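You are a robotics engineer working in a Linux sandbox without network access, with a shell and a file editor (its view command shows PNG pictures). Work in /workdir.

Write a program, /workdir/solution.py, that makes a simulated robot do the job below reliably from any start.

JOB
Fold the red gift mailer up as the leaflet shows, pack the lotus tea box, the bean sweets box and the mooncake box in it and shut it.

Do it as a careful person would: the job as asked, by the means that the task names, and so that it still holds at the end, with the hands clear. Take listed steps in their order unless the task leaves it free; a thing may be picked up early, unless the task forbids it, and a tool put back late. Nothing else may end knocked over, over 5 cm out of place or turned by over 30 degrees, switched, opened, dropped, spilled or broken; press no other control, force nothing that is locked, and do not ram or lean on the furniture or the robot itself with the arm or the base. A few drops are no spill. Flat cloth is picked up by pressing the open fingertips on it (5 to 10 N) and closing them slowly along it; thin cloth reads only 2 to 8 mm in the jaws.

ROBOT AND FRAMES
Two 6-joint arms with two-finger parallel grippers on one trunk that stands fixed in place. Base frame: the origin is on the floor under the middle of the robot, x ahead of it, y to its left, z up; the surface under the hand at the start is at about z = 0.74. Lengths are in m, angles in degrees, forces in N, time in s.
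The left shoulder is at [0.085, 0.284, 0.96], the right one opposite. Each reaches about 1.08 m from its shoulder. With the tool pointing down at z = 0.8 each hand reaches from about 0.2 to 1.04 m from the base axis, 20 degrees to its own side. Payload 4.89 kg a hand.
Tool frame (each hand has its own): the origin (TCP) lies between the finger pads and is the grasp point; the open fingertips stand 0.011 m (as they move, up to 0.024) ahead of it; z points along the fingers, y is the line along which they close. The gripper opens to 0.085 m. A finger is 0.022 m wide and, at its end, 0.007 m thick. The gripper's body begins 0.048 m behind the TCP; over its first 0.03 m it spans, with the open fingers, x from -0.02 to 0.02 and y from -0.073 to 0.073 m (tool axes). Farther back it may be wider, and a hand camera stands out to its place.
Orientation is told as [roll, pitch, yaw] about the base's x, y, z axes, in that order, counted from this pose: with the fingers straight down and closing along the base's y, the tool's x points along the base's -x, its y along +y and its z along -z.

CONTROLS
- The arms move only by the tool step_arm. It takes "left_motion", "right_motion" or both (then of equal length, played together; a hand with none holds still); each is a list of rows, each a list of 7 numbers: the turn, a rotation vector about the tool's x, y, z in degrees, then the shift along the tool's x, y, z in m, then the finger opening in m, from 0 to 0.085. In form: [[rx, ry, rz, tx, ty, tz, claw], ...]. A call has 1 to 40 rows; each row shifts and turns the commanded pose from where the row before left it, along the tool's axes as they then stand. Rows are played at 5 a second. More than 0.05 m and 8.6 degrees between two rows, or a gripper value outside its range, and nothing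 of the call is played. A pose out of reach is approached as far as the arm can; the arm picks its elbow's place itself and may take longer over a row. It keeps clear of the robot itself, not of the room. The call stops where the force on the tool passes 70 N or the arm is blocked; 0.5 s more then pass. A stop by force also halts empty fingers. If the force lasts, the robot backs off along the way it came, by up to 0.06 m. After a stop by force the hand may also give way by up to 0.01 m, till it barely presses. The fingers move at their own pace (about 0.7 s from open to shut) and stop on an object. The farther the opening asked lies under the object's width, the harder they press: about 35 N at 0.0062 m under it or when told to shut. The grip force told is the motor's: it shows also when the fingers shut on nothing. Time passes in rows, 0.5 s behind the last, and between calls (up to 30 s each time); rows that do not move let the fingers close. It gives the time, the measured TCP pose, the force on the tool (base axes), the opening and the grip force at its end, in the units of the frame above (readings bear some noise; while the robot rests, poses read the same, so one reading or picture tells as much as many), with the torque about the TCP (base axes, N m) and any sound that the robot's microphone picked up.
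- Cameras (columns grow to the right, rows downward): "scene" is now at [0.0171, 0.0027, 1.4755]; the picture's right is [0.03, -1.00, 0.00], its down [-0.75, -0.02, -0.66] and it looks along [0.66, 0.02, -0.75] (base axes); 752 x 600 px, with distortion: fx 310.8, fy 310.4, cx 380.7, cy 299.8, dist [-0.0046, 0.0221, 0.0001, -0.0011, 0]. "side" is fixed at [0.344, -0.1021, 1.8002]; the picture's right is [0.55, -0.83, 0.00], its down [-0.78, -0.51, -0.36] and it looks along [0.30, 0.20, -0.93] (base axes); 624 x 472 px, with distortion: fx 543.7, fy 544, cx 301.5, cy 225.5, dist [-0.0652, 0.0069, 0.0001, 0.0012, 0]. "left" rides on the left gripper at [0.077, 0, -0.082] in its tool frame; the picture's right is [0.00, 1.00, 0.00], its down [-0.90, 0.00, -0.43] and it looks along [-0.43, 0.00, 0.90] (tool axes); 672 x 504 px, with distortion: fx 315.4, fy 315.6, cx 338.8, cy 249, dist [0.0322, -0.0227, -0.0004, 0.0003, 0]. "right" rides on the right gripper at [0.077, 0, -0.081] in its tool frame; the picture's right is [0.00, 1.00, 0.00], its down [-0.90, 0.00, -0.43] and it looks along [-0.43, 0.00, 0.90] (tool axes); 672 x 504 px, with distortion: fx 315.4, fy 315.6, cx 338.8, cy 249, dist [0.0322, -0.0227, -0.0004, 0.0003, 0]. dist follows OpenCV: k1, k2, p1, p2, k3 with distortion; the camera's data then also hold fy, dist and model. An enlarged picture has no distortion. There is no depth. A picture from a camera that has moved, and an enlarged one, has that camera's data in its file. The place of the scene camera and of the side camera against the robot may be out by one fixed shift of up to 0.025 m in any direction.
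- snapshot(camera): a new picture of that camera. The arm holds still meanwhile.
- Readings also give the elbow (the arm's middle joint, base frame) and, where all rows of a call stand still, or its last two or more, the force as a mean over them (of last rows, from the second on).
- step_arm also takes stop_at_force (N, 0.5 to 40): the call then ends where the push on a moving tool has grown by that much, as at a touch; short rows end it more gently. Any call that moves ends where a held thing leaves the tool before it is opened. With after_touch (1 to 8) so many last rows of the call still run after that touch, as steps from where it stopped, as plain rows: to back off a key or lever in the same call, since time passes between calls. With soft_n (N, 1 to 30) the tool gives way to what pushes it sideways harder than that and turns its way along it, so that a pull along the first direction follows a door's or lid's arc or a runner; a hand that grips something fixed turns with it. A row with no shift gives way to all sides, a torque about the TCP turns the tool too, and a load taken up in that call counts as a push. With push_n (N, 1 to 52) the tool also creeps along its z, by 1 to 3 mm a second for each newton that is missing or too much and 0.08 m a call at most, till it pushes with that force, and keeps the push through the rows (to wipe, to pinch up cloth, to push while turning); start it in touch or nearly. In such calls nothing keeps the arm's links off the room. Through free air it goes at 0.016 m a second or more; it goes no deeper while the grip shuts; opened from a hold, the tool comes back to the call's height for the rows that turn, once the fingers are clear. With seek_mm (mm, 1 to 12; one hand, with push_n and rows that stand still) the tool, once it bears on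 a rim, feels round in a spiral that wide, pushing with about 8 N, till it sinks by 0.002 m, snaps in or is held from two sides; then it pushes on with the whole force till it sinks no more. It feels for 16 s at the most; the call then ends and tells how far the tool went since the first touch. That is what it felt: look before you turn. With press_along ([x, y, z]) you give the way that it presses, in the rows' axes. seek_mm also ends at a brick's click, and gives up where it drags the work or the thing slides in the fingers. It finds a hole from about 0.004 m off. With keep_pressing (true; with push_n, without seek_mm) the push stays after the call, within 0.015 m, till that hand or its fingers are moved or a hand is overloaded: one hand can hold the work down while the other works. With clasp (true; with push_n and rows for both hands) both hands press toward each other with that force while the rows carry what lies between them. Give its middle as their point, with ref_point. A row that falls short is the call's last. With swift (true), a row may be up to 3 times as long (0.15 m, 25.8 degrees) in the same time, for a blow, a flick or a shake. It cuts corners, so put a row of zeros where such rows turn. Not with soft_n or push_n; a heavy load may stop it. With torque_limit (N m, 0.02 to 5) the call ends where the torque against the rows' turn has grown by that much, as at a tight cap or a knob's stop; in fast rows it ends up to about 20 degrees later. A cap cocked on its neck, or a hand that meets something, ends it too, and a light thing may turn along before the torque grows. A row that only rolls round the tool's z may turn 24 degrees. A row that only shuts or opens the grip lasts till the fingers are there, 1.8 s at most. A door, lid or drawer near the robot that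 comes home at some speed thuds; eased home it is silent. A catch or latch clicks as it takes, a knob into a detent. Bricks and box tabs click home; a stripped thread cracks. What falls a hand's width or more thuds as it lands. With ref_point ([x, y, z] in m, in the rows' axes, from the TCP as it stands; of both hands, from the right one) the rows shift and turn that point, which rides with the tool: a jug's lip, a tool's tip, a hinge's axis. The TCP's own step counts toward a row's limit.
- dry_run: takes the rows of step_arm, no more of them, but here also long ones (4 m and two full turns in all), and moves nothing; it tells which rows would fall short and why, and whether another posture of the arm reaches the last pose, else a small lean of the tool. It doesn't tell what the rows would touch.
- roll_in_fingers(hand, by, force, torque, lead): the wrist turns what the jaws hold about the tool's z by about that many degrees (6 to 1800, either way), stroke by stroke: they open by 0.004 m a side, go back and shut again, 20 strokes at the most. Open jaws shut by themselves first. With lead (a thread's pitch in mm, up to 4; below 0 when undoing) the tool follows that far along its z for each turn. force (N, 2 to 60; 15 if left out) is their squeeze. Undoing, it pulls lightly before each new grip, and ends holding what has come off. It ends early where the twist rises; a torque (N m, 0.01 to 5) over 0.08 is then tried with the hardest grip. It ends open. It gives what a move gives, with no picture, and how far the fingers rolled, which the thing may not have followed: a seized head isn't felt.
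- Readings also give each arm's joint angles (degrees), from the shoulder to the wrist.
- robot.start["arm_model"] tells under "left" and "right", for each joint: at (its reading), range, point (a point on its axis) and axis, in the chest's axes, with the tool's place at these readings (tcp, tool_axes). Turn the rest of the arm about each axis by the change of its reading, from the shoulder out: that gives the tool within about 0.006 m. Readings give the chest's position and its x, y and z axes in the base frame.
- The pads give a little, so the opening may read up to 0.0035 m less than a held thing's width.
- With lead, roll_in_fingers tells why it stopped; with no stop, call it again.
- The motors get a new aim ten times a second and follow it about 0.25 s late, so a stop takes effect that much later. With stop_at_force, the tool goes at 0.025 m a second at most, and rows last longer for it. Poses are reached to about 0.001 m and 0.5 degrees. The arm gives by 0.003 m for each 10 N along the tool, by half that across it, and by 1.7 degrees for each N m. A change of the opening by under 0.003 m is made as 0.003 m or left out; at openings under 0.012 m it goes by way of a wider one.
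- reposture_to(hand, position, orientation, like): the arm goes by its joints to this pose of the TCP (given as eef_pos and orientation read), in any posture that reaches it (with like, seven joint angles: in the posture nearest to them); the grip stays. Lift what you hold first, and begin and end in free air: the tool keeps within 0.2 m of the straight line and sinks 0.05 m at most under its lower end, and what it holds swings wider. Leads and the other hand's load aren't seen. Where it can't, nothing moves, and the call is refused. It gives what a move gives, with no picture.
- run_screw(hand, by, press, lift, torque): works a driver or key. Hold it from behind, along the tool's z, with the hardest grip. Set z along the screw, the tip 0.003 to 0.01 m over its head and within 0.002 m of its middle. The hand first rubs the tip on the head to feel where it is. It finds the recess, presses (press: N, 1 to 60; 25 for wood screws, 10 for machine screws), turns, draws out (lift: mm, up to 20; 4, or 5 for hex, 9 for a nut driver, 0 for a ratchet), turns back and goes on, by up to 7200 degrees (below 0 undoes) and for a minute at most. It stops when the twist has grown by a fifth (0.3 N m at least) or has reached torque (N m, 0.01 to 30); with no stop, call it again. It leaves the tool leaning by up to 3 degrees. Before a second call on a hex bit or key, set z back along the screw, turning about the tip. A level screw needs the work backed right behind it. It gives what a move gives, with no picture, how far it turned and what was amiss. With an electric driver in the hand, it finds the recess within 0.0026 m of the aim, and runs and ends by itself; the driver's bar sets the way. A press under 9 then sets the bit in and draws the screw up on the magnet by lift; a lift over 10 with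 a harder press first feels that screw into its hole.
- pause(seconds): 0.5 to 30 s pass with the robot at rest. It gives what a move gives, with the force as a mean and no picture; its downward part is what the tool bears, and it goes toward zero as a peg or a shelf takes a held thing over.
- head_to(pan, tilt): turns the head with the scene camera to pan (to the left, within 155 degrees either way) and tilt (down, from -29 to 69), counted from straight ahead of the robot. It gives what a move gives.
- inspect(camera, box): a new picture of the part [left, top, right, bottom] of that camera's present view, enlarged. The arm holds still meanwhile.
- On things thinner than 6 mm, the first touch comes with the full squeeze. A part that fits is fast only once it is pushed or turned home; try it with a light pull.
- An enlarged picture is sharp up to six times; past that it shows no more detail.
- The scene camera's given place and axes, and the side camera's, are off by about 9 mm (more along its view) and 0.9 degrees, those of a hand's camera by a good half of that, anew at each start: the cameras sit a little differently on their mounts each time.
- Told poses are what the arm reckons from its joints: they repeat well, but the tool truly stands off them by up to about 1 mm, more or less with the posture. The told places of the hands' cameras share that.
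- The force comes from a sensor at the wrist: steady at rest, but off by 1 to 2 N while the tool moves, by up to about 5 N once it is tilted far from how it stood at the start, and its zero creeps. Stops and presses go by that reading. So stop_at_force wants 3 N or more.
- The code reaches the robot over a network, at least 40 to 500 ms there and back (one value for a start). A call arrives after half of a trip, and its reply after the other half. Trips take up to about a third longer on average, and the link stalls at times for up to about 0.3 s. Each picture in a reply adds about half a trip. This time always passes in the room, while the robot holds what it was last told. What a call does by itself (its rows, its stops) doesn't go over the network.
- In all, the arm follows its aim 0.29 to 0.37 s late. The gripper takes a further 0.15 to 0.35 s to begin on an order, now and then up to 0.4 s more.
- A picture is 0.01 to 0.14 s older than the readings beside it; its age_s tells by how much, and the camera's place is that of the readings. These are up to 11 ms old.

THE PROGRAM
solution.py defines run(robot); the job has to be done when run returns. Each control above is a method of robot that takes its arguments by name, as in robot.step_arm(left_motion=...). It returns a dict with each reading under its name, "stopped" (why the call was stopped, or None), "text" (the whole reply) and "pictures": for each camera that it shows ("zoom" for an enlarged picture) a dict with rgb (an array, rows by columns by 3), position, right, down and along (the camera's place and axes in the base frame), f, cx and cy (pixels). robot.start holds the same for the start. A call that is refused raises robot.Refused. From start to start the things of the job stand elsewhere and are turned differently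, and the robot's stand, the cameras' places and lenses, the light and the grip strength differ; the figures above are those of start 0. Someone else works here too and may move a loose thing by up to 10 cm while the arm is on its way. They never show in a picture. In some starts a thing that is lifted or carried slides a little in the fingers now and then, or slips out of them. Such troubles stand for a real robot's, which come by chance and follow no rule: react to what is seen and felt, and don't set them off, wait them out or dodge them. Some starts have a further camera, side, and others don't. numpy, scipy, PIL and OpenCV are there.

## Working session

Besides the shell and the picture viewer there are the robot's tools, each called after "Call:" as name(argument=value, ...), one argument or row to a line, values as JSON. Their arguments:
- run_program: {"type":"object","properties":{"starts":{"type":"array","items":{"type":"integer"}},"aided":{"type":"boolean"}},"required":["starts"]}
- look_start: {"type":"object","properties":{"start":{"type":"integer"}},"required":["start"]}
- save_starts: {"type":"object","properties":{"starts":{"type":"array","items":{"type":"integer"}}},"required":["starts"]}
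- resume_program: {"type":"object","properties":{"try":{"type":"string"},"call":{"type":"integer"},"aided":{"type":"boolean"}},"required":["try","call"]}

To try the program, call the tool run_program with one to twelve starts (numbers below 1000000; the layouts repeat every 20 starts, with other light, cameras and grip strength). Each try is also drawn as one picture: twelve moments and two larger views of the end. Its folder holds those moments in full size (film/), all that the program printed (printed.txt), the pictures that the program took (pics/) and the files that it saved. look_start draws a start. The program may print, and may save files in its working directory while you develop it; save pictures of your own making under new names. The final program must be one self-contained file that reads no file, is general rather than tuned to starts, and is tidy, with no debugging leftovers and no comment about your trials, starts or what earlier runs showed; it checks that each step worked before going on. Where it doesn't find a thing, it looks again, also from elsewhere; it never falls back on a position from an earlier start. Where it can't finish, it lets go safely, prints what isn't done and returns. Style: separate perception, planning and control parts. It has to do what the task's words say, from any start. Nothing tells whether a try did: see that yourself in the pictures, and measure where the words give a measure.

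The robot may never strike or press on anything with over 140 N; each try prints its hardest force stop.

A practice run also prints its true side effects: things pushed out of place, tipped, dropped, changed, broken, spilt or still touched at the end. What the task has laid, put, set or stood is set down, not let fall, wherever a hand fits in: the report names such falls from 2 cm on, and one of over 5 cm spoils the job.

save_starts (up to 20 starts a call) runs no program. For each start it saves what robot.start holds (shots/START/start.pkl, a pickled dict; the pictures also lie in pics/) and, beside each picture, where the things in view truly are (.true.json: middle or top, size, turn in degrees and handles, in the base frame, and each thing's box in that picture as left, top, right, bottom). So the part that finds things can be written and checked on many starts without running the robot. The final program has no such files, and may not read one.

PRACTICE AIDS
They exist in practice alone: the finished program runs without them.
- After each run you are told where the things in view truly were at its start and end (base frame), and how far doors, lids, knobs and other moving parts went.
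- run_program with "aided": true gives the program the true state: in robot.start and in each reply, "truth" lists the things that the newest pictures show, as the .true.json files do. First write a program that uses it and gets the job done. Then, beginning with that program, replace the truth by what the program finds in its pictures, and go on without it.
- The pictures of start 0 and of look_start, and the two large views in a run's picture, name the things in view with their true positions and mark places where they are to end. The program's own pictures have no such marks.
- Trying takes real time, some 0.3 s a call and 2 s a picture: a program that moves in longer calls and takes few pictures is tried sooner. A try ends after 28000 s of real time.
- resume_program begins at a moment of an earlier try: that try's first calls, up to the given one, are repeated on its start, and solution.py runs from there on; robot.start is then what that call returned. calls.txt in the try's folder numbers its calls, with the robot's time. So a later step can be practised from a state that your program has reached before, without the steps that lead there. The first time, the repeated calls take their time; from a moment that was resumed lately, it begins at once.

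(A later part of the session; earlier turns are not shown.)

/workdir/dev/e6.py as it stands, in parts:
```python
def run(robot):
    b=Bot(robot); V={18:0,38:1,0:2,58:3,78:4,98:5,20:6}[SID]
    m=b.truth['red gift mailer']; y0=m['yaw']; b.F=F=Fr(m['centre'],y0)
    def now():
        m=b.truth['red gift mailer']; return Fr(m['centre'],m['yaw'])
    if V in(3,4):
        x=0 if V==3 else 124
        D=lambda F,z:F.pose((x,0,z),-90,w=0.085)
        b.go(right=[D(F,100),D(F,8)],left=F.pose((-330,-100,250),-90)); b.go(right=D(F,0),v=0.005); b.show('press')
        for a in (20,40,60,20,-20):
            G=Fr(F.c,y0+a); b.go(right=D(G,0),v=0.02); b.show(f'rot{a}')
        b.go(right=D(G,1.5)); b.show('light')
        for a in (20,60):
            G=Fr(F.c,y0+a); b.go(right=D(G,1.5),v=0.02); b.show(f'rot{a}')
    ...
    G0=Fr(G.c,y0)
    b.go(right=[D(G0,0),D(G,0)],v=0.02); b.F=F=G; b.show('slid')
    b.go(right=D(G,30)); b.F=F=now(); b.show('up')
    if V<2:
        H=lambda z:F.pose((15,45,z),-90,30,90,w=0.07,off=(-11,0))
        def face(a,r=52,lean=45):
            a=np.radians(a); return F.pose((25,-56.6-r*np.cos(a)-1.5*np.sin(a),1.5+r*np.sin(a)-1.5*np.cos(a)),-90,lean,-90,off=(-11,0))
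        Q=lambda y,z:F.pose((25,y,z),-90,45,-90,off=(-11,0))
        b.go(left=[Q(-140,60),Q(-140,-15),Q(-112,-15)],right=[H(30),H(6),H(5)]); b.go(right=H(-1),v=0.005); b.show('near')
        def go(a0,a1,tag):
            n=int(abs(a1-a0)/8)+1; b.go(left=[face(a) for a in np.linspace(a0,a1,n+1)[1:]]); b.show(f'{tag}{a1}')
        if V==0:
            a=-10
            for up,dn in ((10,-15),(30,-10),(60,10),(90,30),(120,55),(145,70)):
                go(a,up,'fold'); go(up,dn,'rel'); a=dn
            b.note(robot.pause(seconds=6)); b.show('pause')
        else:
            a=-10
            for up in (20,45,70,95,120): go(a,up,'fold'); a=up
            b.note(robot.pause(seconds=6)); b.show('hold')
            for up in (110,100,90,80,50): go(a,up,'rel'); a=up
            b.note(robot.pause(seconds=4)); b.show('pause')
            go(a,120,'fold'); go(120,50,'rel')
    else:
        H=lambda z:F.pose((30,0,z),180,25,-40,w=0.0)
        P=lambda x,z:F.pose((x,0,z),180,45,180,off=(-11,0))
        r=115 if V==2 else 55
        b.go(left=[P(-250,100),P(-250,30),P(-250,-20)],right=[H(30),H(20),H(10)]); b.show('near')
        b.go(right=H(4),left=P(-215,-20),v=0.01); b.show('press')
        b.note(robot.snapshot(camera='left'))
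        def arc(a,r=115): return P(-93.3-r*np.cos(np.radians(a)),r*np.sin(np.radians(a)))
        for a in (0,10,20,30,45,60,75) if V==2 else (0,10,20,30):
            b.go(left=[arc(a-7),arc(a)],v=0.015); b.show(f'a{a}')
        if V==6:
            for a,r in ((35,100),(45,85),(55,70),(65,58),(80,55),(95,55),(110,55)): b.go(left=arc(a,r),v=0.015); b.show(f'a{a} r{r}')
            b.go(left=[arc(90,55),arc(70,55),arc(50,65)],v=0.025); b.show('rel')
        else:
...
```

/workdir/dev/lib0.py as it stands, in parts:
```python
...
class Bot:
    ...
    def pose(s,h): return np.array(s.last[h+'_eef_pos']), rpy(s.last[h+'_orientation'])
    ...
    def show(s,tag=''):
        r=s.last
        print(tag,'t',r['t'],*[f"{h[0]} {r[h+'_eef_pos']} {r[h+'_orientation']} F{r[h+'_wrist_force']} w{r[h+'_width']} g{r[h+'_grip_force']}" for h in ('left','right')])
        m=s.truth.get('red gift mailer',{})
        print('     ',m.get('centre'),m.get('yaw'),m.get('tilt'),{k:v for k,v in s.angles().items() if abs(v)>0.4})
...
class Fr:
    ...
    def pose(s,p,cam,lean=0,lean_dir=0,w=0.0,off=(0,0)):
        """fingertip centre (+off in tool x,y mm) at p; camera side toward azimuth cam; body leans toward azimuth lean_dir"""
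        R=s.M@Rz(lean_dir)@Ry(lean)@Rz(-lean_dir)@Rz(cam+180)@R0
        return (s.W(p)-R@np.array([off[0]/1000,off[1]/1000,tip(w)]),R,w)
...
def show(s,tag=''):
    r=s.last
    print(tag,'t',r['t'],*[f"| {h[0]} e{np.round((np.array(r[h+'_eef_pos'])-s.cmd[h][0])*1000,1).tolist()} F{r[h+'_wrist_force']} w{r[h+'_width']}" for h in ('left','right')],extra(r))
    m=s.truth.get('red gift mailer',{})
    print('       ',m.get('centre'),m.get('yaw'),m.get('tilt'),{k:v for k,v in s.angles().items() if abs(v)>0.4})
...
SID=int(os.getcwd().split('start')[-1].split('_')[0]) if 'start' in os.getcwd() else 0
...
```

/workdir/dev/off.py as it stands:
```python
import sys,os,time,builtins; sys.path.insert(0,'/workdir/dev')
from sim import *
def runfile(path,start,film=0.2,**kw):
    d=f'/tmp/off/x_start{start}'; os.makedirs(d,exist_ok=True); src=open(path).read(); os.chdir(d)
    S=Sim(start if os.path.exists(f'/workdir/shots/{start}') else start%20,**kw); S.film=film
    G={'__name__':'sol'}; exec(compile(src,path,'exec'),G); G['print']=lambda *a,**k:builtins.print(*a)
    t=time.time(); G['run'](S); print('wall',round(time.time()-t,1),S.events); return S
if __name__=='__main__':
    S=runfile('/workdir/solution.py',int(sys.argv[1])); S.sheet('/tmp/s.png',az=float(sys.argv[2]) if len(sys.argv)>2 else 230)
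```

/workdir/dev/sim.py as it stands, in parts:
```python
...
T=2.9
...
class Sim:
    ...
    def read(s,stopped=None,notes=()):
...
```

```bash
cd /workdir; python3 - <<'E'
s=open('dev/e6.py').read()
a=s.index("    if V in(3,4):"); b=s.index("    if V<2:\n        H=")
s=s[:a]+'''    E=0.525 if V==2 else 0.52
    G=Fr((E+0.10,0),y0) if V==2 else Fr((E+0.066,0),y0)
    D=lambda F,p,z:F.pose((p[0],p[1],z),-135 if V==2 else -90,w=0.07 if SID<40 else 0)
    b.go(right=[D(F,(0,0),100),D(F,(0,0),8)],left=F.pose((-230,-130,200),-90) if V<2 else F.pose((-200,200,200),180)); b.go(right=D(F,(0,0),-1),v=0.005); b.show('press')
    p=np.zeros(3)
    for k in range(5):
        e=F.M.T@(G.c-now().c)*1000
        if np.linalg.norm(e)<4: break
        p=p+e; b.go(right=D(F,p,-1),v=0.008 if V==1 else 0.02); b.show('slid')
    b.go(right=D(F,p,30)); b.F=F=now(); b.show('up')
'''+s[b:]
s=s.replace("{18:0,38:1,0:2,58:3,78:4,98:5,20:6}","{12:0,32:1,3:2,52:1}")
s=s.replace("H(4)","H(1)")
s=s.replace("Q(-140,60),Q(-140,-15),Q(-112,-15)","Q(-145,60),Q(-145,-6),Q(-112,-6)").replace("(10,-15),(30,-10)","(10,-7),(30,-7)").replace("a=-10","a=-7")
s=s.replace("P(-250,-20)","P(-250,-6)").replace("P(-215,-20)","P(-215,-6)")
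open('dev/e6.py','w').write(s)
E
cat dev/lib0.py dev/e6.py > solution.py; for s in 12 32 3 52; do echo == $s; python3 dev/off.py $s | cut -c1-250 | head -9; done
```

```text
== 12
press t3.9/0 | l [-230.1, -129.5, 199.8] F[0.2, 0.2, 0.1] | r [-0.2, 0.4, 2.8] F[0.0, 0.1, 13.0]  [0.0, 0.0, 1.0] -73.0 0.0 {}
slid t5.9/1 | l [-230.1, -129.5, 199.8] F[-0.1, -0.2, 0.0] | r [-106.8, -42.0, 2.8] F[4.0, 1.7, 12.9]  [-90.0, -36.0, 1.0] -74.5 0.0 {}
slid t6.8/1 | l [-230.1, -129.5, 199.8] F[0.2, 0.1, 0.2] | r [-124.9, -48.0, 2.7] F[3.9, 1.5, 12.1]  [-105.0, -41.0, 1.0] -74.8 0.0 {}
up t7.8/1 | l [-122.1, -92.2, 199.8] F[-0.1, 0.3, 0.1] | r [-21.0, -7.7, 30.5] F[-0.1, -0.2, 0.1]  [0.0, 0.0, 2.0] -74.8 0.0 {}
near t11.5/1 | l [24.7, -120.1, -13.8] F[-0.1, -0.4, 0.1] | r [14.8, 36.2, 8.3] F[0.2, 0.0, 12.9] ["TOUCH {'left_fol/front wall': 0.1}"] [-0.0, 1.0, 2.0] -74.7 0.0 {}
fold10 t12.9/1 | l [25.0, -116.4, 1.0] F[-0.3, -0.7, -1.0] | r [14.8, 36.3, 8.4] F[0.1, -0.0, 12.4] ["TOUCH {'left_fol/front wall': 1.8}"] [-0.0, 1.0, 2.0] -74.7 1.0 {'fw': 13.9, 'bw': 0.7}
rel-7 t14.2/1 | l [24.6, -116.1, -14.1] F[0.1, 0.2, 0.3] | r [14.8, 36.2, 8.2] F[-0.2, 0.1, 12.7] ["TOUCH {'left_fol/front wall': 1.1}"] [-0.0, 1.0, 2.0] -74.7 0.0 {'fw': 8.8}
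fold30 t16.0/1 | l [24.8, -110.5, 18.2] F[0.1, -0.4, -1.3] | r [14.8, 36.3, 8.4] F[-0.1, 0.0, 13.0] ["TOUCH {'left_fol/front wall': 0.6}"] [-0.0, 1.0, 3.0] -74.7 1.0 {'fw': 29.2, 'bw': 1.1}
rel-7 t17.7/2 | l [25.2, -115.8, -14.0] F[0.0, -0.2, 0.1] | r [14.8, 36.3, 8.2] F[-0.1, -0.3, 12.1] ["TOUCH {'left_fol/front wall': 0.6}"] [-0.0, 1.0, 2.0] -74.7 0.0 {'fw': 24.4}
== 32
press t3.9/0 | l [-230.1, -129.5, 199.8] F[0.2, 0.2, 0.1] | r [-0.2, 0.4, 2.8] F[0.0, 0.1, 13.0]  [0.0, 0.0, 1.0] -73.0 0.0 {}
slid t7.7/1 | l [-230.1, -129.5, 199.8] F[-0.1, -0.2, 0.0] | r [-106.8, -42.0, 2.7] F[4.0, 1.7, 12.9]  [-88.0, -36.0, 1.0] -74.5 0.0 {}
slid t9.0/1 | l [-230.1, -129.5, 199.8] F[0.2, 0.1, 0.2] | r [-126.9, -48.6, 2.8] F[3.9, 1.5, 12.1]  [-104.0, -41.0, 1.0] -74.7 0.0 {}
up t10.0/1 | l [-122.7, -92.0, 199.8] F[-0.1, 0.3, 0.1] | r [-23.4, -8.3, 30.5] F[-0.1, -0.2, 0.1]  [0.0, 0.0, 2.0] -74.7 0.0 {}
near t13.7/1 | l [24.6, -120.0, -13.8] F[-0.1, -0.4, 0.1] | r [14.8, 36.2, 8.3] F[0.3, 0.0, 12.4] ["TOUCH {'left_fol/front wall': 0.4}"] [-0.0, 1.0, 2.0] -74.7 0.0 {}
fold20 t15.3/2 | l [25.0, -114.3, 9.8] F[-0.3, -0.3, -1.1] | r [14.9, 36.3, 8.4] F[0.2, -0.1, 12.6] ["TOUCH {'left_fol/front wall': 1.3}"] [-0.0, 1.0, 2.0] -74.6 1.0 {'fw': 21.1, 'bw': 1.0}
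fold45 t16.8/2 | l [24.7, -102.7, 29.1] F[0.5, -0.4, -0.8] | r [14.8, 36.2, 8.4] F[-0.2, -0.0, 12.3] ["TOUCH {'left_fol/front wall': 0.6}"] [-0.0, 1.0, 2.0] -74.7 1.0 {'fw': 42.1, 'bw': 0.9}
fold70 t18.4/2 | l [24.8, -84.0, 41.9] F[-0.1, -1.1, -1.1] | r [14.8, 36.2, 8.2] F[-0.1, -0.3, 12.4] ["TOUCH {'left_fol/front wall': 0.5}"] [-0.0, 1.0, 2.0] -74.7 0.0 {'fw': 67.5}
fold95 t19.9/2 | l [25.1, -61.7, 45.9] F[-0.0, -1.6, 1.2] | r [14.8, 36.3, 8.2] F[-0.1, -0.1, 12.2]  [-0.0, 1.0, 2.0] -74.6 0.0 {'fw': 92.7}
== 3
press t4.1/0 | l [-199.6, 200.2, 200.0] F[0.2, -0.1, 0.1] | r [0.3, 0.4, 2.8] F[0.2, -0.1, 12.4]  [0.0, 0.0, 1.0] 11.0 0.0 {}
slid t6.7/1 | l [-199.6, 200.2, 200.0] F[-0.2, 0.0, 0.0] | r [-120.8, 118.4, 2.8] F[3.1, -3.1, 12.6]  [-102.0, 99.0, 2.0] 9.6 0.0 {}
slid t7.8/1 | l [-199.6, 200.2, 200.0] F[0.2, -0.2, 0.2] | r [-140.1, 139.2, 2.8] F[2.9, -2.6, 12.1]  [-118.0, 116.0, 2.0] 9.4 0.0 {}
slid t8.8/1 | l [-199.6, 200.2, 200.0] F[0.3, 0.1, 0.1] | r [-143.5, 143.4, 2.8] F[2.2, -2.9, 11.0] ['GAP 10 arm5 arm4'] [-121.0, 119.0, 2.0] 9.3 0.0 {}
up t9.7/1 | l [-81.3, 79.0, 200.0] F[0.1, -0.2, -0.1] | r [-24.6, 24.5, 30.2] F[-0.1, -0.2, 0.3] ['GAP -3 arm5 arm3'] [0.0, 0.0, 2.0] 9.3 0.0 {}
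near t12.5/1 | l [-258.0, -0.2, -13.5] F[-0.3, 0.0, 0.1] | r [30.7, 0.4, 10.3] F[0.2, -0.1, 0.3] ['GAP -14 arm5 arm2'] [0.0, 0.0, 2.0] 9.3 0.0 {}
press t14.1/1 | l [-223.4, -0.3, -13.2] F[-0.1, -0.1, -0.2] | r [30.3, 0.2, 8.0] F[-0.2, -1.3, 26.8] ["TOUCH {'left_fol/left inner wall': 0.2}"] [0.0, 0.0, 2.0] 9.4 0.0 {'low': 1.0, 'lwt': 0.6, 'liw': 0.6}
a0 t15.5/1 | l [-216.7, -0.1, -7.2] F[-0.7, -0.1, -0.5] | r [30.3, 0.3, 8.0] F[-0.1, -0.8, 24.5] ["TOUCH {'left_fol/left inner wall': 0.4}"] [0.0, -0.0, 2.0] 9.4 0.0 {'low': 4.4, 'lwt': 2.7, 'liw': 2.5}
a10 t16.7/1 | l [-214.7, -0.6, 12.7] F[-0.9, -0.1, -0.1] | r [30.3, 0.3, 8.0] F[-0.2, -0.8, 24.3] ["TOUCH {'left_fol/left inner wall': 0.3}"] [0.0, -0.0, 2.0] 9.4 0.0 {'low': 12.3, 'lwt': 3.0, 'liw': 2.7}
== 52
press t3.9/0 | l [-230.1, -129.5, 199.8] F[0.2, 0.2, 0.1] | r [-0.2, 0.4, 2.9] F[0.0, 0.1, 13.6]  [0.0, 0.0, 1.0] -73.0 0.0 {}
slid t7.7/1 | l [-230.1, -129.5, 199.8] F[-0.1, -0.2, 0.0] | r [-106.8, -41.9, 2.9] F[4.2, 1.7, 14.0]  [-97.0, -39.0, 1.0] -74.7 0.0 {}
slid t8.8/1 | l [-230.1, -129.5, 199.8] F[0.2, 0.1, 0.2] | r [-118.3, -45.4, 2.9] F[4.0, 1.4, 13.0]  [-107.0, -42.0, 1.0] -74.9 0.0 {}
up t9.8/1 | l [-119.9, -91.4, 199.8] F[-0.1, 0.3, 0.1] | r [-12.6, -4.0, 30.5] F[-0.1, -0.2, 0.1]  [0.0, 0.0, 2.0] -74.9 0.0 {}
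near t13.5/1 | l [24.7, -120.1, -13.8] F[-0.1, -0.4, 0.1] | r [14.9, 36.2, 8.3] F[0.3, 0.0, 12.6] ["TOUCH {'left_fol/front wall': 0.3}"] [-0.0, 1.0, 2.0] -74.8 0.0 {}
fold20 t15.1/1 | l [25.0, -114.3, 9.8] F[-0.3, -0.3, -1.1] | r [14.8, 36.3, 8.4] F[0.1, -0.0, 12.7] ["TOUCH {'left_fol/front wall': 1.3}"] [-0.0, 1.0, 2.0] -74.8 1.0 {'fw': 21.1, 'bw': 1.0}
fold45 t16.6/2 | l [24.8, -102.7, 29.1] F[0.5, -0.4, -0.8] | r [14.8, 36.2, 8.4] F[-0.2, -0.0, 12.3] ["TOUCH {'left_fol/front wall': 0.6}"] [-0.0, 1.0, 2.0] -74.8 1.0 {'fw': 42.1, 'bw': 0.9}
fold70 t18.2/2 | l [24.7, -84.0, 41.9] F[-0.1, -1.1, -1.1] | r [14.8, 36.2, 8.2] F[-0.1, -0.2, 12.4] ["TOUCH {'left_fol/front wall': 0.6}"] [-0.0, 1.0, 2.0] -74.8 0.0 {'fw': 67.5}
fold95 t19.7/2 | l [25.2, -61.8, 45.8] F[-0.0, -1.6, -0.8] | r [14.8, 36.3, 8.2] F[-0.1, -0.4, 12.0]  [-0.0, 1.0, 2.0] -74.8 0.0 {'fw': 92.7}
```

```bash
cd /workdir; sed -i 's/F.pose((-200,200,200),180)/F.pose((-150,400,200),180)/; s/b.go(left=\[P(-250,100),P(-250,30),P(-250,-6)\],right=\[H(30),H(20),H(10)\])/b.go(left=[F.pose((-270,200,120),180,45,180),P(-250,30),P(-250,-6)],right=[H(30),H(20),H(10)])/' dev/e6.py; cat dev/lib0.py dev/e6.py > solution.py; for s in 3; do echo == $s; python3 dev/off.py $s | cut -c1-250 | head -9; done
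```

```text
== 3
press t4.1/0 | l [-149.6, 400.2, 199.8] F[0.2, -0.1, 0.1] | r [0.3, 0.4, 2.8] F[0.2, -0.1, 12.4]  [0.0, 0.0, 1.0] 11.0 0.0 {}
slid t6.7/1 | l [-149.6, 400.2, 199.8] F[-0.2, 0.0, 0.0] | r [-120.8, 118.4, 2.8] F[3.1, -3.1, 12.6]  [-102.0, 99.0, 2.0] 9.6 0.0 {}
slid t7.8/1 | l [-149.6, 400.2, 199.8] F[0.2, -0.2, 0.2] | r [-140.1, 139.2, 2.8] F[2.9, -2.6, 12.1]  [-118.0, 116.0, 2.0] 9.4 0.0 {}
slid t8.8/1 | l [-149.6, 400.2, 199.8] F[0.3, 0.1, 0.1] | r [-143.5, 143.4, 2.8] F[2.2, -2.9, 11.0]  [-121.0, 119.0, 2.0] 9.3 0.0 {}
up t9.7/1 | l [-37.3, 280.4, 199.8] F[0.1, -0.2, -0.1] | r [-24.6, 24.5, 30.2] F[-0.1, -0.2, 0.3]  [0.0, 0.0, 2.0] 9.3 0.0 {}
near t13.1/1 | l [-258.0, -0.2, -13.5] F[-0.3, 0.0, 0.1] | r [30.7, 0.4, 10.3] F[0.2, -0.1, 0.3]  [0.0, 0.0, 2.0] 9.3 0.0 {}
press t14.7/1 | l [-223.4, -0.3, -13.2] F[-0.5, -0.0, -0.3] | r [30.3, 0.2, 8.0] F[-0.0, -0.2, 26.6] ["TOUCH {'left_fol/left inner wall': 0.4}"] [0.0, 0.0, 2.0] 9.4 0.0 {'low': 1.0, 'lwt': 0.6, 'liw': 0.6}
a0 t16.1/1 | l [-216.7, -0.1, -7.2] F[-0.7, -0.1, -0.5] | r [30.3, 0.3, 8.0] F[-0.1, -0.9, 24.5] ["TOUCH {'left_fol/left inner wall': 0.4}"] [0.0, -0.0, 2.0] 9.4 0.0 {'low': 4.5, 'lwt': 2.7, 'liw': 2.5}
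a10 t17.3/2 | l [-214.7, -0.6, 12.7] F[-0.9, -0.1, -0.1] | r [30.3, 0.4, 8.0] F[-0.2, -1.1, 26.0] ["TOUCH {'left_fol/left inner wall': 0.4}"] [0.0, -0.0, 2.0] 9.4 0.0 {'low': 12.4, 'lwt': 3.0, 'liw': 2.7}
```

Call:
run_program(
  starts=[12,32,3,52],
  aided=true,
)

```text
start 12: the program ran to its end; ended at 52 s after 23 calls; force stops 0; side effects: gift box is still touched; picture: runs/010_start12/film.png
truly, at the start (base frame, m): red gift mailer middle [0.658, -0.091, 0.741], turned -73.0 degrees; lotus tea box middle [0.686, -0.438, 0.75], turned -148.0 degrees; red gift mailer inside top [0.662, -0.09, 0.743], turned -73.0 degrees; bean sweets box middle [0.82, 0.186, 0.749], turned -111.0 degrees; mooncake box middle [0.626, 0.294, 0.751], turned -142.0 degrees; red gift mailer right inner wall middle [0.715, -0.276, 0.741], turned to 0.0 degrees (shut 90.0, open 0.0); red gift mailer right wall top middle [0.705, -0.244, 0.741], turned to 0.0 degrees (shut 90.0, open 0.0); red gift mailer left inner wall middle [0.6, 0.094, 0.741], turned to 0.0 degrees (shut 90.0, open 0.0); red gift mailer right front ear middle [0.609, -0.226, 0.741], turned to -0.0 degrees (shut 90.0, open 0.0); red gift mailer right outer wall middle [0.695, -0.21, 0.741], turned to -0.0 degrees (shut 90.0, open 0.0); red gift mailer left wall top middle [0.61, 0.062, 0.741], turned to 0.0 degrees (shut 90.0, open 0.0); red gift mailer left outer wall middle [0.621, 0.028, 0.741], turned to -0.0 degrees (shut 90.0, open 0.0); red gift mailer right back ear middle [0.775, -0.175, 0.741], turned to 0.0 degrees (shut 90.0, open 0.0); red gift mailer left front ear middle [0.541, -0.007, 0.741], turned to -0.0 degrees (shut 90.0, open 0.0); red gift mailer left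 back ear middle [0.706, 0.045, 0.741], turned to 0.0 degrees (shut 90.0, open 0.0); red gift mailer front wall middle [0.574, -0.117, 0.741], turned to 0.0 degrees (shut 90.0, open 0.0)
truly, at the end (base frame, m): red gift mailer middle [0.601, -0.012, 0.741], turned -77.0 degrees; lotus tea box middle [0.686, -0.438, 0.75], turned -148.0 degrees; red gift mailer inside top [0.604, -0.011, 0.743], turned -77.0 degrees; bean sweets box middle [0.82, 0.186, 0.749], turned -111.0 degrees; mooncake box middle [0.626, 0.294, 0.751], turned -142.0 degrees; red gift mailer left outer wall middle [0.573, 0.11, 0.742], turned to 0.0 degrees (shut 90.0, open 0.0); red gift mailer front wall middle [0.515, -0.031, 0.742], turned to 0.1 degrees (shut 90.0, open 0.0); red gift mailer left front ear middle [0.491, 0.081, 0.742], turned to 0.0 degrees (shut 90.0, open 0.0); red gift mailer back wall middle [0.687, 0.008, 0.741], turned to 0.0 degrees (shut 90.0, open 0.0); red gift mailer left wall top middle [0.565, 0.144, 0.742], turned to -0.0 degrees (shut 90.0, open 0.0); red gift mailer left back ear middle [0.66, 0.119, 0.742], turned to 0.0 degrees (shut 90.0, open 0.0); red gift mailer left inner wall middle [0.558, 0.177, 0.742], turned to -0.0 degrees (shut 90.0, open 0.0); red gift mailer right outer wall middle [0.628, -0.134, 0.742], turned to 0.0 degrees (shut 90.0, open 0.0); red gift mailer right front ear middle [0.541, -0.143, 0.742], turned to 0.1 degrees (shut 90.0, open 0.0); red gift mailer right back ear middle [0.71, -0.105, 0.742], turned to 0.0 degrees (shut 90.0, open 0.0); red gift mailer lid middle [0.771, 0.027, 0.741], turned to -0.0 degrees (shut 90.0, open 0.0)
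truly, parts that move: red gift mailer right inner wall turns from 90 (shut) to 0 (open) degrees: 0 at the start, 0 to 0 on the way, 0 at the end; red gift mailer right wall top turns from 90 (shut) to 0 (open) degrees: 0 at the start, 0 to 0 on the way, -0 at the end; red gift mailer left inner wall turns from 90 (shut) to 0 (open) degrees: 0 at the start, 0 to 0 on the way, -0 at the end; red gift mailer right front ear turns from 90 (shut) to 0 (open) degrees: -0 at the start, -0 to 0.1 on the way, 0.1 at the end; red gift mailer right outer wall turns from 90 (shut) to 0 (open) degrees: -0 at the start, -0 to -0 on the way, 0 at the end; red gift mailer left wall top turns from 90 (shut) to 0 (open) degrees: 0 at the start, 0 to 0 on the way, -0 at the end; red gift mailer left outer wall turns from 90 (shut) to 0 (open) degrees: -0 at the start, -0 to -0 on the way, 0 at the end; red gift mailer right back ear turns from 90 (shut) to 0 (open) degrees: 0 at the start, 0 to 0 on the way, 0 at the end

start 32: the program ran to its end; ended at 47 s after 22 calls; force stops 0; side effects: none; picture: runs/010_start32/film.png
truly, at the start (base frame, m): red gift mailer middle [0.658, -0.091, 0.741], turned -73.0 degrees; lotus tea box middle [0.686, -0.439, 0.75], turned -148.0 degrees; red gift mailer inside top [0.662, -0.09, 0.743], turned -73.0 degrees; bean sweets box middle [0.82, 0.185, 0.749], turned -111.0 degrees; mooncake box middle [0.626, 0.294, 0.751], turned -142.0 degrees; red gift mailer right front ear middle [0.609, -0.227, 0.741], turned to -0.0 degrees (shut 90.0, open 0.0); red gift mailer right inner wall middle [0.715, -0.277, 0.741], turned to 0.0 degrees (shut 90.0, open 0.0); red gift mailer right wall top middle [0.705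, -0.244, 0.741], turned to 0.0 degrees (shut 90.0, open 0.0); red gift mailer right outer wall middle [0.695, -0.211, 0.741], turned to -0.0 degrees (shut 90.0, open 0.0); red gift mailer front wall middle [0.574, -0.117, 0.741], turned to 0.0 degrees (shut 90.0, open 0.0); red gift mailer right back ear middle [0.775, -0.175, 0.741], turned to 0.0 degrees (shut 90.0, open 0.0); red gift mailer left inner wall middle [0.6, 0.094, 0.741], turned to 0.0 degrees (shut 90.0, open 0.0); red gift mailer left lid wing middle [0.794, 0.061, 0.741], turned to 0.0 degrees (shut 90.0, open 0.0); red gift mailer left back ear middle [0.707, 0.044, 0.741], turned to 0.0 degrees (shut 90.0, open 0.0); red gift mailer left wall top middle [0.61, 0.062, 0.741], turned to 0.0 degrees (shut 90.0, open 0.0); red gift mailer left outer wall middle [0.621, 0.028, 0.741], turned to -0.0 degrees (shut 90.0, open 0.0)
truly, at the end (base frame, m): red gift mailer middle [0.586, -0.002, 0.742], turned -76.0 degrees; lotus tea box middle [0.686, -0.439, 0.75], turned -148.0 degrees; red gift mailer inside top [0.59, -0.001, 0.743], turned -76.0 degrees; bean sweets box middle [0.82, 0.185, 0.749], turned -111.0 degrees; mooncake box middle [0.626, 0.294, 0.751], turned -142.0 degrees; red gift mailer back wall middle [0.672, 0.02, 0.742], turned to -0.0 degrees (shut 90.0, open 0.0); red gift mailer front wall middle [0.501, -0.024, 0.742], turned to 0.1 degrees (shut 90.0, open 0.0); red gift mailer left outer wall middle [0.555, 0.119, 0.742], turned to 0.0 degrees (shut 90.0, open 0.0); red gift mailer left back ear middle [0.642, 0.131, 0.742], turned to 0.0 degrees (shut 90.0, open 0.0); red gift mailer left front ear middle [0.474, 0.088, 0.742], turned to 0.0 degrees (shut 90.0, open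 0.0); red gift mailer left wall top middle [0.547, 0.153, 0.742], turned to -0.0 degrees (shut 90.0, open 0.0); red gift mailer right outer wall middle [0.617, -0.123, 0.742], turned to 0.0 degrees (shut 90.0, open 0.0); red gift mailer left inner wall middle [0.538, 0.186, 0.742], turned to -0.0 degrees (shut 90.0, open 0.0); red gift mailer right back ear middle [0.698, -0.092, 0.742], turned to 0.0 degrees (shut 90.0, open 0.0); red gift mailer right front ear middle [0.531, -0.135, 0.742], turned to 0.0 degrees (shut 90.0, open 0.0); red gift mailer lid middle [0.755, 0.041, 0.742], turned to 0.0 degrees (shut 90.0, open 0.0)
truly, parts that move: red gift mailer right front ear turns from 90 (shut) to 0 (open) degrees: -0 at the start, -0 to -0 on the way, 0 at the end; red gift mailer right inner wall turns from 90 (shut) to 0 (open) degrees: 0 at the start, 0 to 0 on the way, 0 at the end; red gift mailer right wall top turns from 90 (shut) to 0 (open) degrees: 0 at the start, 0 to 0 on the way, -0 at the end; red gift mailer right outer wall turns from 90 (shut) to 0 (open) degrees: -0 at the start, -0 to -0 on the way, 0 at the end; red gift mailer front wall turns from 90 (shut) to 0 (open) degrees: 0 at the start, 0 to 0.1 on the way, 0.1 at the end; red gift mailer right back ear turns from 90 (shut) to 0 (open) degrees: 0 at the start, 0 to 0 on the way, 0 at the end; red gift mailer left inner wall turns from 90 (shut) to 0 (open) degrees: 0 at the start, 0 to 0 on the way, -0 at the end; red gift mailer left lid wing turns from 90 (shut) to 0 (open) degrees: 0 at the start, 0 to 0 on the way, 0 at the end

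start 3: the program ran to its end; ended at 34 s after 18 calls; force stops 0; side effects: gift box is still touched; picture: runs/010_start3/film.png
truly, at the start (base frame, m): red gift mailer middle [0.767, -0.094, 0.741], turned 11.0 degrees; lotus tea box middle [0.609, -0.331, 0.75], turned -130.0 degrees; red gift mailer inside top [0.766, -0.09, 0.743], turned 11.0 degrees; bean sweets box middle [0.853, 0.269, 0.749], turned 175.0 degrees; mooncake box middle [0.99, 0.284, 0.751], turned 171.0 degrees; red gift mailer left inner wall middle [0.576, -0.129, 0.741], turned to 0.0 degrees (shut 90.0, open 0.0); red gift mailer left wall top middle [0.61, -0.123, 0.741], turned to 0.0 degrees (shut 90.0, open 0.0); red gift mailer left outer wall middle [0.644, -0.117, 0.741], turned to -0.0 degrees (shut 90.0, open 0.0); red gift mailer left front ear middle [0.67, -0.2, 0.741], turned to -0.0 degrees (shut 90.0, open 0.0); red gift mailer left back ear middle [0.638, -0.03, 0.741], turned to 0.0 degrees (shut 90.0, open 0.0); red gift mailer tuck flap middle [0.72, 0.159, 0.741], turned to -0.0 degrees (shut 90.0, open 0.0); red gift mailer left lid wing middle [0.632, 0.059, 0.741], turned to 0.0 degrees (shut 90.0, open 0.0); red gift mailer front wall middle [0.783, -0.18, 0.741], turned to 0.0 degrees (shut 90.0, open 0.0); red gift mailer lid middle [0.735, 0.078, 0.741], turned to -0.0 degrees (shut 90.0, open 0.0); red gift mailer back wall middle [0.751, -0.007, 0.741], turned to -0.0 degrees (shut 90.0, open 0.0); red gift mailer right lid wing middle [0.839, 0.097, 0.741], turned to 0.0 degrees (shut 90.0, open 0.0)
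truly, at the end (base frame, m): red gift mailer middle [0.623, -0.002, 0.741], turned 4.0 degrees; lotus tea box middle [0.609, -0.331, 0.75], turned -130.0 degrees; red gift mailer inside top [0.623, 0.002, 0.743], turned 4.0 degrees; bean sweets box middle [0.853, 0.269, 0.749], turned 175.0 degrees; mooncake box middle [0.99, 0.284, 0.751], turned 171.0 degrees; red gift mailer left inner wall middle [0.445, -0.014, 0.795], turned to 1.3 degrees (shut 90.0, open 0.0); red gift mailer left wall top middle [0.474, -0.012, 0.776], turned to 1.3 degrees (shut 90.0, open 0.0); red gift mailer right outer wall middle [0.748, 0.006, 0.741], turned to 0.0 degrees (shut 90.0, open 0.0); red gift mailer front wall middle [0.629, -0.089, 0.742], turned to 0.1 degrees (shut 90.0, open 0.0); red gift mailer back wall middle [0.618, 0.086, 0.741], turned to -0.0 degrees (shut 90.0, open 0.0); red gift mailer left outer wall middle [0.503, -0.01, 0.758], turned to 31.1 degrees (shut 90.0, open 0.0); red gift mailer right front ear middle [0.744, -0.081, 0.742], turned to 0.1 degrees (shut 90.0, open 0.0); red gift mailer right back ear middle [0.732, 0.092, 0.742], turned to 0.1 degrees (shut 90.0, open 0.0); red gift mailer right wall top middle [0.783, 0.009, 0.741], turned to 0.0 degrees (shut 90.0, open 0.0); red gift mailer left front ear middle [0.514, -0.096, 0.742], turned to 0.0 degrees (shut 90.0, open 0.0); red gift mailer left back ear middle [0.503, 0.077, 0.741], turned to -1.3 degrees (shut 90.0, open 0.0)
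truly, parts that move: red gift mailer left inner wall turns from 90 (shut) to 0 (open) degrees: 0 at the start, 0 to 7.5 on the way, 1.3 at the end; red gift mailer left wall top turns from 90 (shut) to 0 (open) degrees: 0 at the start, 0 to 8.4 on the way, 1.3 at the end; red gift mailer left outer wall turns from 90 (shut) to 0 (open) degrees: -0 at the start, -0 to 69 on the way, 31.1 at the end; red gift mailer left front ear turns from 90 (shut) to 0 (open) degrees: -0 at the start, -0 to -0 on the way, 0 at the end; red gift mailer left back ear turns from 90 (shut) to 0 (open) degrees: 0 at the start, -4.6 to 0 on the way, -1.3 at the end; red gift mailer tuck flap turns from 90 (shut) to 0 (open) degrees: -0 at the start, -0 to -0 on the way, 0 at the end; red gift mailer left lid wing turns from 90 (shut) to 0 (open) degrees: 0 at the start, 0 to 0 on the way, 0 at the end; red gift mailer front wall turns from 90 (shut) to 0 (open) degrees: 0 at the start, 0 to 0.1 on the way, 0.1 at the end

start 52: the program ran to its end; ended at 49 s after 22 calls; force stops 0; side effects: gift box is still touched; picture: runs/010_start52/film.png
truly, at the start (base frame, m): red gift mailer middle [0.658, -0.091, 0.741], turned -73.0 degrees; lotus tea box middle [0.686, -0.439, 0.75], turned -148.0 degrees; red gift mailer inside top [0.662, -0.09, 0.743], turned -73.0 degrees; bean sweets box middle [0.82, 0.185, 0.749], turned -111.0 degrees; mooncake box middle [0.626, 0.294, 0.751], turned -142.0 degrees; red gift mailer right front ear middle [0.609, -0.227, 0.741], turned to -0.0 degrees (shut 90.0, open 0.0); red gift mailer right wall top middle [0.705, -0.244, 0.741], turned to 0.0 degrees (shut 90.0, open 0.0); red gift mailer right inner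 wall middle [0.715, -0.277, 0.741], turned to 0.0 degrees (shut 90.0, open 0.0); red gift mailer right outer wall middle [0.695, -0.211, 0.741], turned to -0.0 degrees (shut 90.0, open 0.0); red gift mailer left inner wall middle [0.6, 0.094, 0.741], turned to 0.0 degrees (shut 90.0, open 0.0); red gift mailer left wall top middle [0.61, 0.062, 0.741], turned to 0.0 degrees (shut 90.0, open 0.0); red gift mailer right back ear middle [0.775, -0.175, 0.741], turned to 0.0 degrees (shut 90.0, open 0.0); red gift mailer front wall middle [0.574, -0.117, 0.741], turned to 0.0 degrees (shut 90.0, open 0.0); red gift mailer left outer wall middle [0.621, 0.028, 0.741], turned to -0.0 degrees (shut 90.0, open 0.0); red gift mailer left front ear middle [0.541, -0.007, 0.741], turned to -0.0 degrees (shut 90.0, open 0.0); red gift mailer left back ear middle [0.707, 0.044, 0.741], turned to 0.0 degrees (shut 90.0, open 0.0)
truly, at the end (base frame, m): red gift mailer middle [0.619, 0.009, 0.741], turned -76.0 degrees; lotus tea box middle [0.686, -0.439, 0.75], turned -148.0 degrees; red gift mailer inside top [0.623, 0.009, 0.743], turned -76.0 degrees; bean sweets box middle [0.829, 0.189, 0.749], turned -117.0 degrees; mooncake box middle [0.626, 0.294, 0.751], turned -142.0 degrees; red gift mailer front wall middle [0.535, -0.013, 0.749], turned to 13.8 degrees (shut 90.0, open 0.0); red gift mailer back wall middle [0.705, 0.03, 0.744], turned to 5.1 degrees (shut 90.0, open 0.0); red gift mailer right outer wall middle [0.65, -0.113, 0.742], turned to 0.7 degrees (shut 90.0, open 0.0); red gift mailer right front ear middle [0.565, -0.124, 0.749], turned to 0.0 degrees (shut 90.0, open 0.0); red gift mailer right back ear middle [0.732, -0.082, 0.744], turned to 0.0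 degrees (shut 90.0, open 0.0); red gift mailer left outer wall middle [0.589, 0.13, 0.742], turned to 0.6 degrees (shut 90.0, open 0.0); red gift mailer right wall top middle [0.659, -0.146, 0.742], turned to -0.0 degrees (shut 90.0, open 0.0); red gift mailer left back ear middle [0.675, 0.141, 0.744], turned to 0.0 degrees (shut 90.0, open 0.0); red gift mailer left front ear middle [0.508, 0.099, 0.749], turned to 0.0 degrees (shut 90.0, open 0.0); red gift mailer lid middle [0.788, 0.051, 0.752], turned to -0.0 degrees (shut 90.0, open 0.0); red gift mailer left wall top middle [0.58, 0.163, 0.742], turned to -0.0 degrees (shut 90.0, open 0.0)
truly, parts that move: red gift mailer right front ear turns from 90 (shut) to 0 (open) degrees: -0 at the start, -0 to -0 on the way, 0 at the end; red gift mailer right wall top turns from 90 (shut) to 0 (open) degrees: 0 at the start, 0 to 0 on the way, -0 at the end; red gift mailer right inner wall turns from 90 (shut) to 0 (open) degrees: 0 at the start, 0 to 0 on the way, 0 at the end; red gift mailer right outer wall turns from 90 (shut) to 0 (open) degrees: -0 at the start, -0 to 3.5 on the way, 0.7 at the end; red gift mailer left inner wall turns from 90 (shut) to 0 (open) degrees: 0 at the start, 0 to 0 on the way, -0 at the end; red gift mailer left wall top turns from 90 (shut) to 0 (open) degrees: 0 at the start, 0 to 0 on the way, -0 at the end; red gift mailer right back ear turns from 90 (shut) to 0 (open) degrees: 0 at the start, 0 to 0 on the way, 0 at the end; red gift mailer front wall turns from 90 (shut) to 0 (open) degrees: 0 at the start, 0 to 30.9 on the way, 13.8 at the end
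```

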